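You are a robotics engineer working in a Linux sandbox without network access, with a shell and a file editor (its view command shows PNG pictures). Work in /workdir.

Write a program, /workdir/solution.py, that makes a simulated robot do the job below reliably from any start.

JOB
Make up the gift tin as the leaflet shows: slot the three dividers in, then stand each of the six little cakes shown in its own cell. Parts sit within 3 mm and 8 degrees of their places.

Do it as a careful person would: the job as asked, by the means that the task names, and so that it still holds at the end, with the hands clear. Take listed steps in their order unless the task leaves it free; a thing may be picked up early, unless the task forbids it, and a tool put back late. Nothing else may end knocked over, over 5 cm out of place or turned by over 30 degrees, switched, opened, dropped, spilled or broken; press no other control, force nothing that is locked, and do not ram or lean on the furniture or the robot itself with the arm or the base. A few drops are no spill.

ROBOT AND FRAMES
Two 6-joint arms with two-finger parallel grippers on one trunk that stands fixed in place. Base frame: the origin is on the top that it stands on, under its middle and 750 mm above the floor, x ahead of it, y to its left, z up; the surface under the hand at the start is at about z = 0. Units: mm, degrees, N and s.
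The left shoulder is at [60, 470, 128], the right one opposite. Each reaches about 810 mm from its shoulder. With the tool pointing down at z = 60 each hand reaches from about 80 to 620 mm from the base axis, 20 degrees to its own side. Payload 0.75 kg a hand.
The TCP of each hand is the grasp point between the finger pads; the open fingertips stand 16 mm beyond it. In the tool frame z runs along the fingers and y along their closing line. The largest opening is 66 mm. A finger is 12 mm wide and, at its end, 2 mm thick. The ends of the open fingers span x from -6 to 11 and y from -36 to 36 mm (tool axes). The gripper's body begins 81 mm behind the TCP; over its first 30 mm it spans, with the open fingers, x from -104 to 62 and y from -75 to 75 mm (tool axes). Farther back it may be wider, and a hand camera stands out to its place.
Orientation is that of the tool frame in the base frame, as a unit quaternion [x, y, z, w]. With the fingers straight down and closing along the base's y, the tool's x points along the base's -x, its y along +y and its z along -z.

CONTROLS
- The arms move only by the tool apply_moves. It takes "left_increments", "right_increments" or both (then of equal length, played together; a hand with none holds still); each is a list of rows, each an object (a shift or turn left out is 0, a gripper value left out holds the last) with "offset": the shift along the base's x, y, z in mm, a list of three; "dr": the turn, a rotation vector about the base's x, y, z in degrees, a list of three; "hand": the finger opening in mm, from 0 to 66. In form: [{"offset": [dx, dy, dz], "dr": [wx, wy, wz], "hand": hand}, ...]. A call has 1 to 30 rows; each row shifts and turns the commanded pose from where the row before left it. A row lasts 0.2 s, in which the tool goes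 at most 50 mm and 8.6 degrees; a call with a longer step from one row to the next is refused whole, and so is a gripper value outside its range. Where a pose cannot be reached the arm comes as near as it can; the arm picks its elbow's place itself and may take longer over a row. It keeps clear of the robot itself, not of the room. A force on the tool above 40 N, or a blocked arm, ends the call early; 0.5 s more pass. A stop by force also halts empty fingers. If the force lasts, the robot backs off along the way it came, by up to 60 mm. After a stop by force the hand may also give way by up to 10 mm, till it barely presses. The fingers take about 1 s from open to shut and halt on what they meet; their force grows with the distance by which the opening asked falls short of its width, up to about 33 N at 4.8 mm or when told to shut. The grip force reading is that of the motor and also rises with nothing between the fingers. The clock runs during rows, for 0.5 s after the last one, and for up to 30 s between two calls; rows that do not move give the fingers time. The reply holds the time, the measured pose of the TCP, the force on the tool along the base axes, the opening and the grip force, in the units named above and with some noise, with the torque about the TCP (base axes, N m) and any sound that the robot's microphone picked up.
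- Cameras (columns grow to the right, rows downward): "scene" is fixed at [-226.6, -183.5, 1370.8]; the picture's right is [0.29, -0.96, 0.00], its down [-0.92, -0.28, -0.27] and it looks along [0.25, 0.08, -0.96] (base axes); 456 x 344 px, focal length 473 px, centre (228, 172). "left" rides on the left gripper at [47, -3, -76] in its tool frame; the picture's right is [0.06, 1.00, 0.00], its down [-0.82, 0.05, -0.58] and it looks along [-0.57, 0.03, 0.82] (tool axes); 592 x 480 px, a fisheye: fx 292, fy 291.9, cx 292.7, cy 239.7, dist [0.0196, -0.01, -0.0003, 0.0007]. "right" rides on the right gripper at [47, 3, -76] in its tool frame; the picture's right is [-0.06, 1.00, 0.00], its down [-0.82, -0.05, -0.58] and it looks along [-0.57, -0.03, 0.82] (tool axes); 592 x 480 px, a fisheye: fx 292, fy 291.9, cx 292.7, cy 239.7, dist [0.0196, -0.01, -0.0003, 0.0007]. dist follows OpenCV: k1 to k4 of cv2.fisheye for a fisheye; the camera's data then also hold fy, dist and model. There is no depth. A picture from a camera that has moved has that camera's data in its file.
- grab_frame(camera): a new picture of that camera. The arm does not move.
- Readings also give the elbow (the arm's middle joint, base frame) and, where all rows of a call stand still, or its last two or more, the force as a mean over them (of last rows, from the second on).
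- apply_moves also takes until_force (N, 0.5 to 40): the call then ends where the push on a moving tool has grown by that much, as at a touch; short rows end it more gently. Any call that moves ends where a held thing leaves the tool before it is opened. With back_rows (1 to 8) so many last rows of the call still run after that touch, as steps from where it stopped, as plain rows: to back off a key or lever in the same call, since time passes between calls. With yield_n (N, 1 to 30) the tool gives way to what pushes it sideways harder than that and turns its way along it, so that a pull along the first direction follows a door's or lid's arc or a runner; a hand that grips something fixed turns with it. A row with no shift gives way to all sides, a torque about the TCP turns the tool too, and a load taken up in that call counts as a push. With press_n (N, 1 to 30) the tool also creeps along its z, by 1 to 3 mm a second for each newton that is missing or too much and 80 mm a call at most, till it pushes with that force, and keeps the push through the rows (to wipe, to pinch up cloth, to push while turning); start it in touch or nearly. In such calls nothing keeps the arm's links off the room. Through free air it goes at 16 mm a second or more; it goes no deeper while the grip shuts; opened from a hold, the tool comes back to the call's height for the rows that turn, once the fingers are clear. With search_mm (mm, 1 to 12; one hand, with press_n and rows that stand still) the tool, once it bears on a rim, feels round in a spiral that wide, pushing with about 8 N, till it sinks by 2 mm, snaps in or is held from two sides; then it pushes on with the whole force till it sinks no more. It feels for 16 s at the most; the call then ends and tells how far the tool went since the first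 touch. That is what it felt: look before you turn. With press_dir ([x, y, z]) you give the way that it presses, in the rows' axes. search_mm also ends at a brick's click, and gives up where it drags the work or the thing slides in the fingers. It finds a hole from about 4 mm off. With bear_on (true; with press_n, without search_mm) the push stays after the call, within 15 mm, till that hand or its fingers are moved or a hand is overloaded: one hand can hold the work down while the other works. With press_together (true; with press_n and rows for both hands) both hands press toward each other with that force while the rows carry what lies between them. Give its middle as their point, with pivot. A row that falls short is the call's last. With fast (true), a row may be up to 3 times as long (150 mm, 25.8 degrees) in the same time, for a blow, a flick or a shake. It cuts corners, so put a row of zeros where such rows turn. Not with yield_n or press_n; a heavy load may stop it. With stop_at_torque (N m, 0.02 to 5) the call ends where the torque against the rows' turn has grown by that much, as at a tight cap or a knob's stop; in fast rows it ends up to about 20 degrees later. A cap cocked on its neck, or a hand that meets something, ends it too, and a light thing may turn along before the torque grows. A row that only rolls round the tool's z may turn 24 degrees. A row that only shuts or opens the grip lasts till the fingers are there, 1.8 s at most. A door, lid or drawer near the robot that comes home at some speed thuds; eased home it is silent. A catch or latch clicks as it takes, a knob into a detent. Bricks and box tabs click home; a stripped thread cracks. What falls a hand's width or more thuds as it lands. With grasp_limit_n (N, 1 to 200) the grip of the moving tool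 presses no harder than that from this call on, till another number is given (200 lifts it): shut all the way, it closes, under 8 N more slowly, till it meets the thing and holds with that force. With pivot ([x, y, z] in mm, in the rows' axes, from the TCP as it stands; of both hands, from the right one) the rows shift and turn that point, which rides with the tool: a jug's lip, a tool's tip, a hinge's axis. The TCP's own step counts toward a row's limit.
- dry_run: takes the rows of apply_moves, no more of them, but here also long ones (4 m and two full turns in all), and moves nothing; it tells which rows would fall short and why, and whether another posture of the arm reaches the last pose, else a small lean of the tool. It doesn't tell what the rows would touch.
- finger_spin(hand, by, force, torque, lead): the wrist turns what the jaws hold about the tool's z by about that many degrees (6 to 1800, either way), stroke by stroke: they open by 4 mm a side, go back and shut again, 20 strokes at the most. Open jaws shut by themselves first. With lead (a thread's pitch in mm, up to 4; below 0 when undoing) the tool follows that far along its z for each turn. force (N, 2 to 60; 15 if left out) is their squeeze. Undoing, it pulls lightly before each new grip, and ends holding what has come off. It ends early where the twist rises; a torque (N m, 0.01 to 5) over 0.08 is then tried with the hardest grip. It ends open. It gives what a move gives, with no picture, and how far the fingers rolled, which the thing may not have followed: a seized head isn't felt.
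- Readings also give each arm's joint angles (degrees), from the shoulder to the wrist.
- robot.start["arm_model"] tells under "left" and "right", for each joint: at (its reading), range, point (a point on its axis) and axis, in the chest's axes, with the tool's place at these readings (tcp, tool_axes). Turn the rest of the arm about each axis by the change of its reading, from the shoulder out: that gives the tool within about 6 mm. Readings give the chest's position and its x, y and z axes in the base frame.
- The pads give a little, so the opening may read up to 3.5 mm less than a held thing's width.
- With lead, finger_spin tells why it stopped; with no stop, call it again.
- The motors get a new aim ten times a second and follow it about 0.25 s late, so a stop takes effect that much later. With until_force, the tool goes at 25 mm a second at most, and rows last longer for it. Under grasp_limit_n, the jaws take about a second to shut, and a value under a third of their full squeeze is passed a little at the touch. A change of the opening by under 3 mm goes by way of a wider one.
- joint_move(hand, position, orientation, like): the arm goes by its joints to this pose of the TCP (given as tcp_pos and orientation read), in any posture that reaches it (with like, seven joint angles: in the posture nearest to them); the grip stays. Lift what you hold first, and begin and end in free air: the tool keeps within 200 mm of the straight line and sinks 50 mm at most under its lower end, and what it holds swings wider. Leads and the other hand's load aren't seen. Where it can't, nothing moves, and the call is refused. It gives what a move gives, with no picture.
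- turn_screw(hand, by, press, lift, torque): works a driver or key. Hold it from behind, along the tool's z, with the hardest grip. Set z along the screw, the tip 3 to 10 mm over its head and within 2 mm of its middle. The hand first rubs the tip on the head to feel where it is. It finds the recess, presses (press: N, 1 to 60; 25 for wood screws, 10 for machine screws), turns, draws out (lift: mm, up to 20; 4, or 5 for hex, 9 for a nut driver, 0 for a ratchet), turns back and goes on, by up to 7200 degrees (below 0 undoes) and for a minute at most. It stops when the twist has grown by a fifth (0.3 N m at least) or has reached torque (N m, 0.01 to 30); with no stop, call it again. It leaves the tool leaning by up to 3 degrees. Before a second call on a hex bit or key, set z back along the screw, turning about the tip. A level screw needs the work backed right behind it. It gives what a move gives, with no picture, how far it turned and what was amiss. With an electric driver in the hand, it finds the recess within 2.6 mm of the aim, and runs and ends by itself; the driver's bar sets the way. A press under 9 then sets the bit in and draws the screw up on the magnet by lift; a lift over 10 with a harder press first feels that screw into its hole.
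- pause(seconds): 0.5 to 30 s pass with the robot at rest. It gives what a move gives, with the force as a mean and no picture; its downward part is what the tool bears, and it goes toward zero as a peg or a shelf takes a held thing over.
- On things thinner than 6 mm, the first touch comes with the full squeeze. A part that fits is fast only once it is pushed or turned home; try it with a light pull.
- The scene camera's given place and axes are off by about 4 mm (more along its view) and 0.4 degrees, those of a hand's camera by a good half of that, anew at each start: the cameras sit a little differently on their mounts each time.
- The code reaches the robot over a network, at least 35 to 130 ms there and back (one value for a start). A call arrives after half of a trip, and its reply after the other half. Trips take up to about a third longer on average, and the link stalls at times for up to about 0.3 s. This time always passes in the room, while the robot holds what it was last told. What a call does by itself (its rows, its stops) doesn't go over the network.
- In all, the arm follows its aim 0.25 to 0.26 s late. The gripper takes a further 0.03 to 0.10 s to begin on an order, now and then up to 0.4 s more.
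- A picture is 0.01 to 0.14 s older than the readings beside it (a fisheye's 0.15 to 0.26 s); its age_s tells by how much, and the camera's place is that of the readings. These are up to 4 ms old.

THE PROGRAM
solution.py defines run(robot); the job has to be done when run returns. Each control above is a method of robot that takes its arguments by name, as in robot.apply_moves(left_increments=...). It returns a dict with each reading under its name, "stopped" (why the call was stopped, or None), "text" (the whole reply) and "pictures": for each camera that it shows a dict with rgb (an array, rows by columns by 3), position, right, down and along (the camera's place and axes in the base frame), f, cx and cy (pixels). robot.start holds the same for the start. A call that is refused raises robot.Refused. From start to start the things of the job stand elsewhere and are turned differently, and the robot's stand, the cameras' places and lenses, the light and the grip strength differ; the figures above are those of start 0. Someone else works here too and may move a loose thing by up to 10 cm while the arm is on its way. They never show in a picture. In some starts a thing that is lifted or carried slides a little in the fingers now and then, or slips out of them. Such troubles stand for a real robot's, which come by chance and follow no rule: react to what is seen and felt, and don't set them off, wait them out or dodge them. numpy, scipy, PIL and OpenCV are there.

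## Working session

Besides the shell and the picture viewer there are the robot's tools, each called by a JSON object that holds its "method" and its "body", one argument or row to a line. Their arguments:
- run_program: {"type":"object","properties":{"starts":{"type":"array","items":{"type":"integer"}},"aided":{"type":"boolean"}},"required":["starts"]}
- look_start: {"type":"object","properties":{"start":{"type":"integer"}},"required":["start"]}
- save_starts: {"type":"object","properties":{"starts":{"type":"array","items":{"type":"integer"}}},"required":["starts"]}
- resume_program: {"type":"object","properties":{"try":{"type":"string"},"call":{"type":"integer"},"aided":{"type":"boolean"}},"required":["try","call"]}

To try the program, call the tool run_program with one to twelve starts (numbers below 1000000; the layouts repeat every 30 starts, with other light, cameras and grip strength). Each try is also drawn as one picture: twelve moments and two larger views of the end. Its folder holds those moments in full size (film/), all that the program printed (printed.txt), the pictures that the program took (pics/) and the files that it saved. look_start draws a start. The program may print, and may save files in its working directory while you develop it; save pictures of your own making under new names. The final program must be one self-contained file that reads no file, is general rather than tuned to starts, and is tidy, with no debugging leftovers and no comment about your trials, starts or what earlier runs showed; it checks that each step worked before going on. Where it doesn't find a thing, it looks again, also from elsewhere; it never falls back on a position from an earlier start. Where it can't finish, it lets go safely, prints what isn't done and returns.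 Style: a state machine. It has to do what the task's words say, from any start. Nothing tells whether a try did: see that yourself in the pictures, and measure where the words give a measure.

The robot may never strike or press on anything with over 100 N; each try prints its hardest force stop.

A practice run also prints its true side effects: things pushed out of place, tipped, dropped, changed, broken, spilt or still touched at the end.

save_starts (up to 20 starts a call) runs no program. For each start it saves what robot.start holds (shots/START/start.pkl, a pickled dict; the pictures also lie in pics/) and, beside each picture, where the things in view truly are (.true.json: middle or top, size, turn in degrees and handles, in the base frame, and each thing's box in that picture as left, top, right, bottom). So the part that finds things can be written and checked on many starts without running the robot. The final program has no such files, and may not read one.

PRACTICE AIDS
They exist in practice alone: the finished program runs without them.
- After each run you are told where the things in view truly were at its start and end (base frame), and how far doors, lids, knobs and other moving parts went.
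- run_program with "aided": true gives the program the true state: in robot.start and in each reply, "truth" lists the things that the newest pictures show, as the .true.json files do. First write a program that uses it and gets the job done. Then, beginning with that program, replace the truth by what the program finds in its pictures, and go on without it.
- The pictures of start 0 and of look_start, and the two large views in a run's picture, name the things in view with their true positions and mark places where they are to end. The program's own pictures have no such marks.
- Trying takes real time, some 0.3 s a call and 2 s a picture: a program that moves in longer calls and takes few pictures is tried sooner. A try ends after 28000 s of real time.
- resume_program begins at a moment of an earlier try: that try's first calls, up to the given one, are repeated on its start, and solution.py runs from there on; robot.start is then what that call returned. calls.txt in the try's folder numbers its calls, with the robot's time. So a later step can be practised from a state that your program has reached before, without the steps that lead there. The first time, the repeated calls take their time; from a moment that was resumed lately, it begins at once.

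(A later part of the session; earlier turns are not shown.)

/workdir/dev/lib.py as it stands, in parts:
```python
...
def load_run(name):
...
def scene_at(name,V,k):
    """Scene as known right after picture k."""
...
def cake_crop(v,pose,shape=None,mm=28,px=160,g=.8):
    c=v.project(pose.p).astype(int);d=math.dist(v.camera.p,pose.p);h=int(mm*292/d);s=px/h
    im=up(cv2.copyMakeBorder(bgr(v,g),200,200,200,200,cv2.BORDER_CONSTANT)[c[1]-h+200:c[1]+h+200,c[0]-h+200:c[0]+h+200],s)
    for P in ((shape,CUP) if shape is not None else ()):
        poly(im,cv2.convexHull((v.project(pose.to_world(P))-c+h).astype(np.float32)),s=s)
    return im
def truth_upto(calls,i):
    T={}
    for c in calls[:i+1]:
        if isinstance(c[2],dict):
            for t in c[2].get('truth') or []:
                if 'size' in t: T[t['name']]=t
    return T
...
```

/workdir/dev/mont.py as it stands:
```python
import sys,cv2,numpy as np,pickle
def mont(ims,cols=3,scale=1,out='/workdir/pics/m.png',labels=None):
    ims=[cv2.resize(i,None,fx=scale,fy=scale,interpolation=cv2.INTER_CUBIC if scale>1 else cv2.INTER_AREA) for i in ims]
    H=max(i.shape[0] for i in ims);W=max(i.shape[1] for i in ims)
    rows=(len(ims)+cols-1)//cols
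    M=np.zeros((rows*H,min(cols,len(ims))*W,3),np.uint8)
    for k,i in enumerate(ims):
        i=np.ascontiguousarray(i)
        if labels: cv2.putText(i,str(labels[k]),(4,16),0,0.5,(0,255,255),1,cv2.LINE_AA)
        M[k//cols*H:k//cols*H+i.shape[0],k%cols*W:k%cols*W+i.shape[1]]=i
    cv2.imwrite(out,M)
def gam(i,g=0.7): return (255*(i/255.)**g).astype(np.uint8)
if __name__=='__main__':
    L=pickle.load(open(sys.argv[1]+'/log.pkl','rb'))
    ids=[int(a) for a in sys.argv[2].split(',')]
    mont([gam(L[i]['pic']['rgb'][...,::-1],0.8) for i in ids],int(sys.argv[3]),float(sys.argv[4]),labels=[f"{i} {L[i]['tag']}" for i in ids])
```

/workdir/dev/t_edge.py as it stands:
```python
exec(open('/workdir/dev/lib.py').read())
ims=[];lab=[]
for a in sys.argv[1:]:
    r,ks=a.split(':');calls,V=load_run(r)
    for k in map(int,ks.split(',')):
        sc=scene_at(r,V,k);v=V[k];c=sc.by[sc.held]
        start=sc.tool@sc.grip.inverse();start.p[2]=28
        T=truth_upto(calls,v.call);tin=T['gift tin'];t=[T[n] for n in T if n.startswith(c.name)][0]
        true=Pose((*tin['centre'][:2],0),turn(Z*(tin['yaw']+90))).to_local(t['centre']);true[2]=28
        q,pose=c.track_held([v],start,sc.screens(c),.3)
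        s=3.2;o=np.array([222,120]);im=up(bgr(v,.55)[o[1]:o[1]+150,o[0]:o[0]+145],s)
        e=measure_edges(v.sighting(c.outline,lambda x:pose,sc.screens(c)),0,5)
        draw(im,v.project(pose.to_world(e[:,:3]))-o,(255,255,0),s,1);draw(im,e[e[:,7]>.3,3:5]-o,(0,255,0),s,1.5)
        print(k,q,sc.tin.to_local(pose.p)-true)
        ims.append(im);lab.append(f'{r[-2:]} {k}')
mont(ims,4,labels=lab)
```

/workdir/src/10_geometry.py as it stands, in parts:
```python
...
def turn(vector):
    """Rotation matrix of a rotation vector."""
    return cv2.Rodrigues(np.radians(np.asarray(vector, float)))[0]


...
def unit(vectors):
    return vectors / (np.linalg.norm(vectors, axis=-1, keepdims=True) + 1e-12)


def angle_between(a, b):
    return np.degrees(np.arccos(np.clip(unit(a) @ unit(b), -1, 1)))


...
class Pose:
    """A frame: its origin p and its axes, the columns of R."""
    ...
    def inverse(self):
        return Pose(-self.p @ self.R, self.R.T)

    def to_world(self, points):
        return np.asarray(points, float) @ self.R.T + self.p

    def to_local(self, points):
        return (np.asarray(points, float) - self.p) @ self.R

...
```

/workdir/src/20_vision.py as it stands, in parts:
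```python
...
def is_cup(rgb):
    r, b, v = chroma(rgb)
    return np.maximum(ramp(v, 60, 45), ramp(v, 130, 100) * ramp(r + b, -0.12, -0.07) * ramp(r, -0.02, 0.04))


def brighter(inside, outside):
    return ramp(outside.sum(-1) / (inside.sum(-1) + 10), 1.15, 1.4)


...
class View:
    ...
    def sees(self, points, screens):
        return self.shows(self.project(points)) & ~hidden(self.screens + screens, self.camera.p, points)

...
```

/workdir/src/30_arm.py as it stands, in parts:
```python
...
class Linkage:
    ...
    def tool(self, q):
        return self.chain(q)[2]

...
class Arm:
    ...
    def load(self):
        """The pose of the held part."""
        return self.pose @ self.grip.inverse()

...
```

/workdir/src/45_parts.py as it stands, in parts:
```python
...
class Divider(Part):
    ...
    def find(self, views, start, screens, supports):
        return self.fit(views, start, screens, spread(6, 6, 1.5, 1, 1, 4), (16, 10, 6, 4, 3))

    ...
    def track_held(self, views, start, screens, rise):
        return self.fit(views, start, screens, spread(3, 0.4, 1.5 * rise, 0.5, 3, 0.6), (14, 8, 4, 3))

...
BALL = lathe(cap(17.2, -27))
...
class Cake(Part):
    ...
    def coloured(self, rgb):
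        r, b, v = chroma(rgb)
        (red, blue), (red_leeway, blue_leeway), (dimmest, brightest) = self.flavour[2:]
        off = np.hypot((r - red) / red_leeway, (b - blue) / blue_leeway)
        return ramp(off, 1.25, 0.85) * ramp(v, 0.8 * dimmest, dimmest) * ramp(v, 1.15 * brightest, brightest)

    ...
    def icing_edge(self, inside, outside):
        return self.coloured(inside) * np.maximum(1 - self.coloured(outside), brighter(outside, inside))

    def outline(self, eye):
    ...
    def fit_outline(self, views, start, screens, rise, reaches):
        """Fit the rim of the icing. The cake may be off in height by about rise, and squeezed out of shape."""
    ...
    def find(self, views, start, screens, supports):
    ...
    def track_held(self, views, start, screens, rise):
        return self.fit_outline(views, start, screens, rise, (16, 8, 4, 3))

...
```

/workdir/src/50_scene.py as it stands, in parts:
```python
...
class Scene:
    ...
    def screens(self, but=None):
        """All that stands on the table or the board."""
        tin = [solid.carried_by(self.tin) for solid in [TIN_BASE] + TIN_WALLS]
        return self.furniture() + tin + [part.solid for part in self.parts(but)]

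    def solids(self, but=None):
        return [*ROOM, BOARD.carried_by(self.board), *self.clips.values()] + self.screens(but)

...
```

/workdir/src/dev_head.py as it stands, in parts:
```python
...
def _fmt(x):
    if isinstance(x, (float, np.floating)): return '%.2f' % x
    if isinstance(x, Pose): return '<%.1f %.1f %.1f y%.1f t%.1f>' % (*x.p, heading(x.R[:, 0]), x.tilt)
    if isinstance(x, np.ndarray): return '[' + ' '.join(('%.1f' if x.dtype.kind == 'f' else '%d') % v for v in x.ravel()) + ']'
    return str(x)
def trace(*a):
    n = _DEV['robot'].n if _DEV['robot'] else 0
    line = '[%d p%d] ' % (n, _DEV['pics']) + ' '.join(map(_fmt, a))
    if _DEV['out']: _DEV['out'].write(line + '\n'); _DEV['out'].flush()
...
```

View /workdir/pics/m.png

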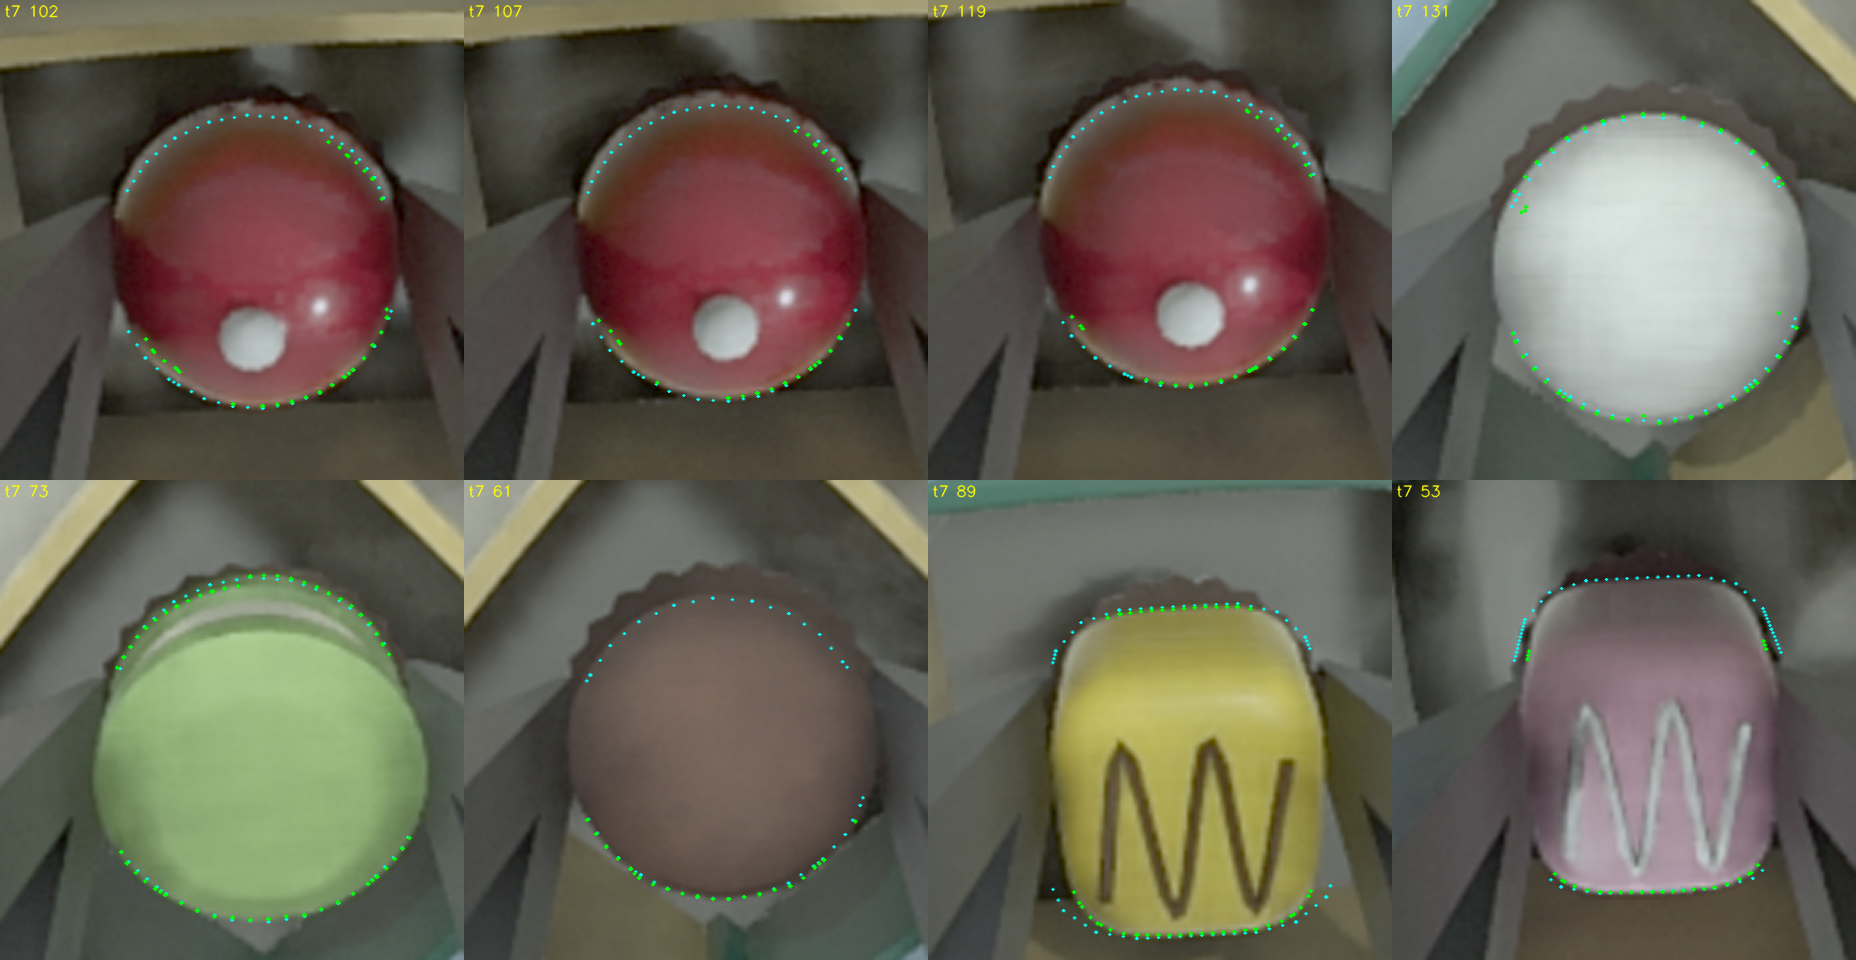

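```bash
cd /workdir && python - <<'E'
p='src/45_parts.py';s=open(p).read()
s=s.replace('''        return self.coloured(inside) * np.maximum(1 - self.coloured(outside), brighter(outside, inside))
''','''        """Glossy icing loses its colour at the rim, but still stands out against the cup."""
        darker = brighter(outside, inside)
        return np.maximum(self.coloured(inside) * np.maximum(1 - self.coloured(outside), darker),
                          darker * is_cup(outside) * (self.flavour.shape is not BALL))
''')
open(p,'w').write(s)
E
python dev/t_edge.py 016_start7:102,107,119,131,73,61,89,53
cat > dev/t_z.py <<'E'
exec(open('/workdir/dev/lib.py').read())
import re
from collections import defaultdict
D=defaultdict(list);E=defaultdict(list)
for r in sys.argv[1:]:
    calls,V=load_run(r);last=None
    for l in open(f'/workdir/runs/{r}/trace.txt'):
        m=re.match(r'\[\d+ p(\d+)\] +(STANDS|MISFIT) (\w+ \w+)',l)
        if not m or 'divider' in l: continue
        k=int(m[1]);sc=scene_at(r,V,k);v=V[k];c=sc.by[m[3]]
        T=truth_upto(calls,v.call);tin=T['gift tin'];t=[T[n] for n in T if n.startswith(c.name)][0]
        true=Pose((*tin['centre'][:2],0),turn(Z*(tin['yaw']+90))).to_local(t['centre']);true[2]=28
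        if m[2]=='STANDS':
            start=sc.tool@sc.grip.inverse();start.p[2]=28
            q,pose=c.track_held([v],start,sc.screens(c),.3)
            away=unit((pose.p-v.camera.p)*(1,1,0));A=np.array([away,np.cross(Z,away)])
            last=sc.tin.to_local(pose.p),A,true
            D[c.name].append(A@(last[0]-true))
        elif last:
            q,pose=c.find([v],c.pose,sc.screens(c),sc.solids(c));top=sc.tin.to_local(pose.p)
            print(r[-7:],k,c.name[:5],'held-top',_fmt(last[1]@(last[0]-top)),'held-true',_fmt(last[1]@(last[0]-last[2])),'top-true',_fmt(top-true),'moved',_fmt(true-last[2]));last=None
for k,a in D.items(): print(k,len(a),np.mean(a,0),np.std(a,0))
E
python dev/t_z.py 016_start7 016_start4 016_start0
```

```text
102 3.0985915492957745 [-0.58  1.37  0.09]
107 3.285714285714286 [-0.7   1.25  0.06]
119 3.240740740740741 [-0.49  1.04  0.06]
131 3.2323232323232327 [ 0.66 -1.31  0.05]
73 3.0092592592592595 [ 0.42 -0.13  0.  ]
61 1.6417910447761195 [ 0.57 -0.94  0.01]
89 2.627450980392157 [ 0.75  0.02 -0.03]
53 2.987012987012987 [-0.95  0.37 -0.01]
_start7 54 pink  held-top [0.8 -0.2] held-true [0.9 -0.4] top-true [-0.2 0.1 0.0] moved [0.0 0.0 0.0]
_start7 62 choco held-top [1.3 -0.1] held-true [1.1 -0.3] top-true [-0.3 0.1 -0.0] moved [0.0 0.0 0.0]
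_start7 74 green held-top [1.4 -0.0] held-true [0.4 0.2] top-true [-0.6 0.9 0.1] moved [0.0 0.0 0.0]
_start7 81 green held-top [2.7 -0.1] held-true [2.9 0.6] top-true [-0.7 -0.4 0.1] moved [0.0 0.0 0.0]
_start7 90 lemon held-top [1.0 0.0] held-true [0.8 0.0] top-true [-0.3 -0.0 -0.0] moved [0.0 0.0 0.0]
_start7 95 lemon held-top [1.6 -0.1] held-true [1.8 0.1] top-true [0.2 0.2 -0.0] moved [0.0 0.0 0.0]
_start7 103 raspb held-top [2.0 -1.1] held-true [1.4 0.6] top-true [-0.6 -0.7 -0.0] moved [-1.0 0.0 0.0]
_start7 108 raspb held-top [1.8 -0.7] held-true [1.3 0.7] top-true [-0.4 -0.5 -0.0] moved [-1.0 0.0 0.0]
_start7 113 raspb held-top [1.7 -1.1] held-true [1.0 -0.4] top-true [-0.7 -0.7 -0.0] moved [0.0 0.0 0.0]
_start7 120 raspb held-top [1.5 -0.7] held-true [1.0 0.5] top-true [-1.1 -0.5 -0.0] moved [0.0 0.0 0.0]
_start7 132 cocon held-top [1.8 0.3] held-true [1.4 -0.5] top-true [-0.9 -0.3 -0.0] moved [0.0 0.0 0.0]
_start7 137 cocon held-top [1.3 0.1] held-true [1.1 -0.3] top-true [-1.4 0.9 0.0] moved [1.0 -1.0 0.0]
_start4 65 pink  held-top [1.4 0.0] held-true [0.7 -0.1] top-true [-0.7 -0.2 0.1] moved [0.0 0.0 0.0]
_start4 70 pink  held-top [1.4 -0.3] held-true [0.5 -0.1] top-true [-0.9 0.1 0.1] moved [0.0 0.0 0.0]
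_start4 78 choco held-top [1.5 0.3] held-true [1.9 0.5] top-true [0.4 -0.1 -0.0] moved [0.0 0.0 0.0]
_start4 85 green held-top [1.4 0.0] held-true [0.8 -0.2] top-true [-0.6 0.3 0.1] moved [0.0 0.0 0.0]
_start4 96 lemon held-top [1.5 -0.3] held-true [1.3 0.3] top-true [-0.3 -0.4 -0.0] moved [0.0 1.0 0.0]
_start0 67 pink  held-top [1.3 -2.4] held-true [1.0 -2.9] top-true [-0.4 -0.5 -0.0] moved [0.0 0.0 0.0]
pink fondant 6 [ 0.75 -1.13] [0.18 1.38]
chocolate truffle 4 [1.12 0.02] [0.45 0.29]
green macaron 4 [2.32 0.15] [1.87 0.31]
lemon fondant 5 [1.03 0.28] [0.46 0.19]
raspberry dome 5 [1.28 0.4 ] [0.27 0.4 ]
coconut ball 3 [ 1.   -0.45] [0.36 0.13]
```

View /workdir/pics/m.png

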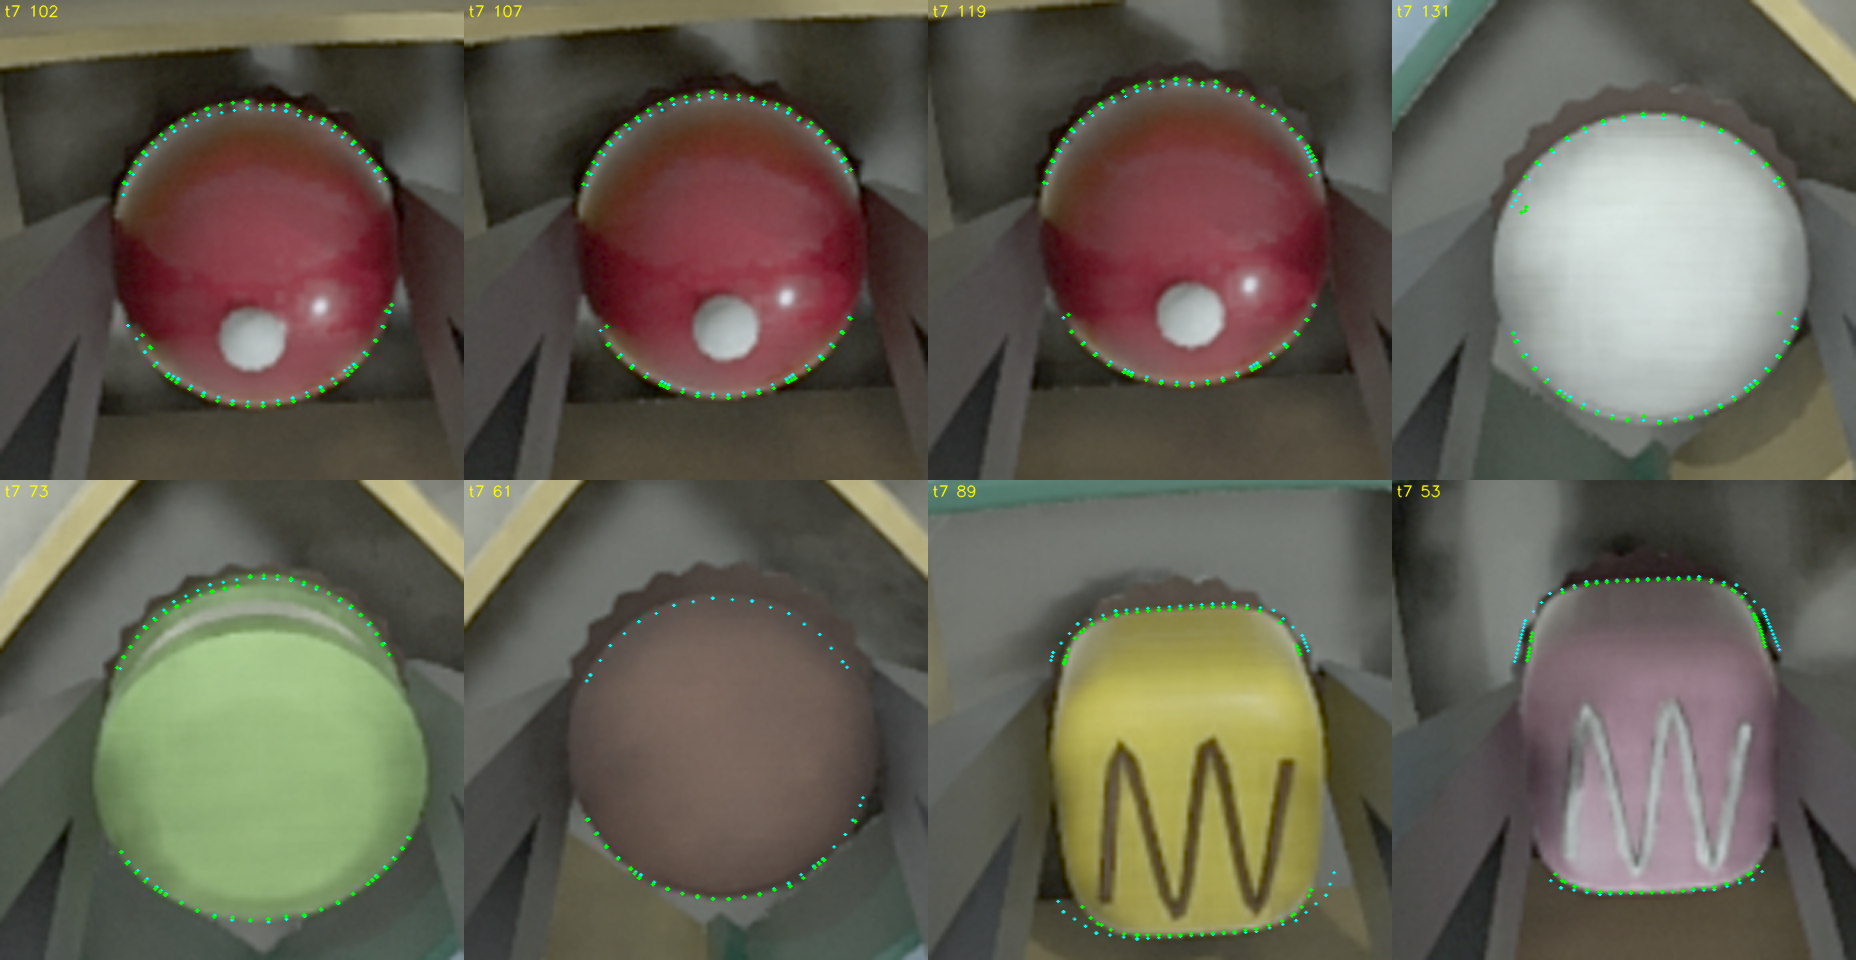

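```bash
cd /workdir && cat > dev/t_h.py <<'E'
exec(open('/workdir/dev/lib.py').read())
from collections import defaultdict
for r in sys.argv[1:]:
    calls,V=load_run(r);S=pickle.load(open(f'/workdir/runs/{r}/snaps.pkl','rb'));G=defaultdict(list)
    for k in sorted(S)[:140]:
        sc=scene_at(r,V,k);v=V[k];T=truth_upto(calls,v.call)
        for c in sc.cakes:
            if not c.pose or c.pose.tilt>1 or c.name==sc.held or math.dist(c.pose.p,v.camera.p)>230: continue
            if v.sees(c.pose.to_world(c.flavour.shape),sc.screens(c)).mean()<.85: continue
            t=[T[n] for n in T if n.startswith(c.name)][0]
            z=min((16,24,28),key=lambda z:abs(z-c.pose.p[2]));start=Pose((*c.pose.p[:2],z),c.pose.R)
            q,p=c.fit_outline([v],start,sc.screens(c),.01,(8,5,3))
            if q>2: G[c.name,tuple(t['centre']),z].append((*(sc.tin if z==28 else Pose()).to_local(p.p)[:2],*((p.p-v.camera.p)[:2]/(v.camera.p[2]-z))))
        del V[k]
    for key,a in G.items():
        a=np.array(a);d=a-a.mean(0)
        if len(a)>=4 and (d[:,2:]**2).sum()>.3:
            h=(d[:,:2]*d[:,2:]).sum()/(d[:,2:]**2).sum()
            print(r[-7:],key[0][:6],key[2],len(a),'height err %.1f'%h,'resid %.2f'%(d[:,:2]-h*d[:,2:]).std())
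E
(python dev/t_h.py 016_start7 014_start13 > /tmp/a.txt & python dev/t_h.py 016_start4 014_start12 > /tmp/b.txt; wait); cat /tmp/a.txt /tmp/b.txt | sort -k3,3 -k2,2
```

```text
_start7 lemon  16 9 height err 1.5 resid 0.33
_start4 green  24 4 height err 1.7 resid 0.12
start12 green  24 7 height err 1.4 resid 0.21
_start4 lemon  24 6 height err 1.0 resid 0.29
start12 lemon  24 6 height err 1.3 resid 0.20
start13 lemon  24 8 height err 1.0 resid 0.11
_start7 green  28 10 height err 2.8 resid 0.21
start12 green  28 14 height err 2.4 resid 0.19
start13 green  28 10 height err 2.0 resid 0.30
start13 green  28 12 height err 1.6 resid 0.22
start13 green  28 14 height err 2.2 resid 0.32
_start7 lemon  28 19 height err 0.4 resid 0.23
start12 lemon  28 18 height err 0.3 resid 0.60
start13 lemon  28 18 height err 1.1 resid 0.09
_start4 aprico 24 10 height err 2.0 resid 0.22
_start7 aprico 24 14 height err 1.6 resid 0.24
start12 aprico 24 21 height err 2.1 resid 0.19
start13 aprico 24 7 height err 2.6 resid 0.26
_start4 chocol 24 4 height err 2.2 resid 0.19
_start4 coconu 24 7 height err 2.6 resid 0.22
_start7 coconu 24 13 height err 2.5 resid 0.39
start12 coconu 24 15 height err 2.2 resid 0.39
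_start4 purple 24 12 height err 1.1 resid 0.26
_start7 purple 24 14 height err 1.8 resid 0.28
start12 purple 24 13 height err 1.6 resid 0.42
start13 purple 24 7 height err 1.2 resid 0.53
_start7 raspbe 24 5 height err 1.8 resid 0.58
start12 raspbe 24 7 height err 1.7 resid 0.35
start13 raspbe 24 14 height err 2.3 resid 0.37
_start7 chocol 28 16 height err 2.5 resid 0.17
start12 chocol 28 4 height err 2.5 resid 0.04
start12 chocol 28 8 height err 2.5 resid 0.21
start13 chocol 28 11 height err 2.8 resid 0.23
start13 chocol 28 7 height err 2.5 resid 0.09
_start7 raspbe 28 10 height err 3.7 resid 0.14
start12 raspbe 28 12 height err 3.2 resid 0.17
start13 raspbe 28 5 height err 2.3 resid 0.22
_start4 pink f 28 8 height err 0.4 resid 0.24
_start7 pink f 28 11 height err 0.7 resid 0.25
_start7 pink f 28 12 height err 1.4 resid 0.25
start12 pink f 24 10 height err 0.3 resid 0.39
start13 pink f 28 14 height err 2.1 resid 0.07
start13 pink f 28 27 height err 1.4 resid 0.26
start13 pink f 28 9 height err 1.0 resid 0.47
```

```bash
cd /workdir && grep -h "MISFIT.*divider" runs/016_start{0,2,4,7}/trace.txt runs/014_start13/trace.txt | awk '$6<10' | cut -c1-80; cat > dev/z.py <<'E'
exec(open('/workdir/dev/lib.py').read())
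ims=[];lab=[];best={}
r='016_start7';calls,V=load_run(r);S=pickle.load(open(f'/workdir/runs/{r}/snaps.pkl','rb'))
for k in sorted(S)[:140]:
    sc=scene_at(r,V,k);v=V[k]
    for c in sc.cakes:
        if not c.pose or c.pose.tilt>1 or c.name==sc.held or c.pose.p[2]>26: continue
        d=math.dist(c.pose.p,v.camera.p);a=angle_between(v.camera.p-c.pose.p,Z)
        if v.sees(c.pose.to_world(c.points),sc.screens(c)).mean()<.95: continue
        s=a-d/4
        if s>best.get(c.name,(-99,))[0]: best[c.name]=(s,cake_crop(v,c.pose,c.flavour.shape,px=220,g=.6),f'{k} d{d:.0f} a{a:.0f}')
    del V[k]
mont([b[1] for b in best.values()],4,labels=[b[2] for b in best.values()])
E
python dev/z.py
```

```text
[67 p24] MISFIT long divider 1.14 <-0.1 0.1 -0.6 y179.6 t1.3>
[109 p35] MISFIT short divider 1.24 <-0.2 -1.1 -0.1 y-179.9 t0.9>
[150 p48] MISFIT short divider 2.45 <-1.6 -1.7 -0.1 y-179.8 t0.4>
[191 p59] MISFIT short divider 1.78 <-0.4 -1.6 -0.3 y0.1 t0.0>
[64 p22] MISFIT long divider 1.40 <0.0 -1.4 -0.2 y0.0 t0.5>
[101 p33] MISFIT short divider 1.79 <-0.5 -1.6 0.2 y-179.9 t1.0>
[140 p44] MISFIT short divider 1.65 <0.4 1.5 -0.2 y-179.9 t0.0>
[87 p34] MISFIT long divider 0.86 <-0.1 -0.2 -1.3 y180.0 t0.1>
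[125 p47] MISFIT short divider 1.71 <-0.6 -1.4 -0.1 y179.8 t0.7>
[161 p58] MISFIT short divider 1.67 <0.3 -1.3 -0.1 y-0.3 t0.9>
[68 p24] MISFIT long divider 1.48 <-0.4 -0.7 -1.0 y-0.5 t0.5>
[115 p35] MISFIT short divider 0.94 <0.4 -0.8 -0.4 y-0.0 t0.0>
[152 p46] MISFIT short divider 1.71 <-0.5 -1.4 -0.0 y-179.8 t0.0>
[63 p22] MISFIT long divider 0.97 <0.0 -0.4 -1.2 y-0.3 t0.2>
[106 p33] MISFIT short divider 0.73 <-0.4 -0.6 -0.4 y0.0 t1.3>
[149 p46] MISFIT short divider 1.32 <0.4 -1.2 -0.8 y180.0 t0.1>
```

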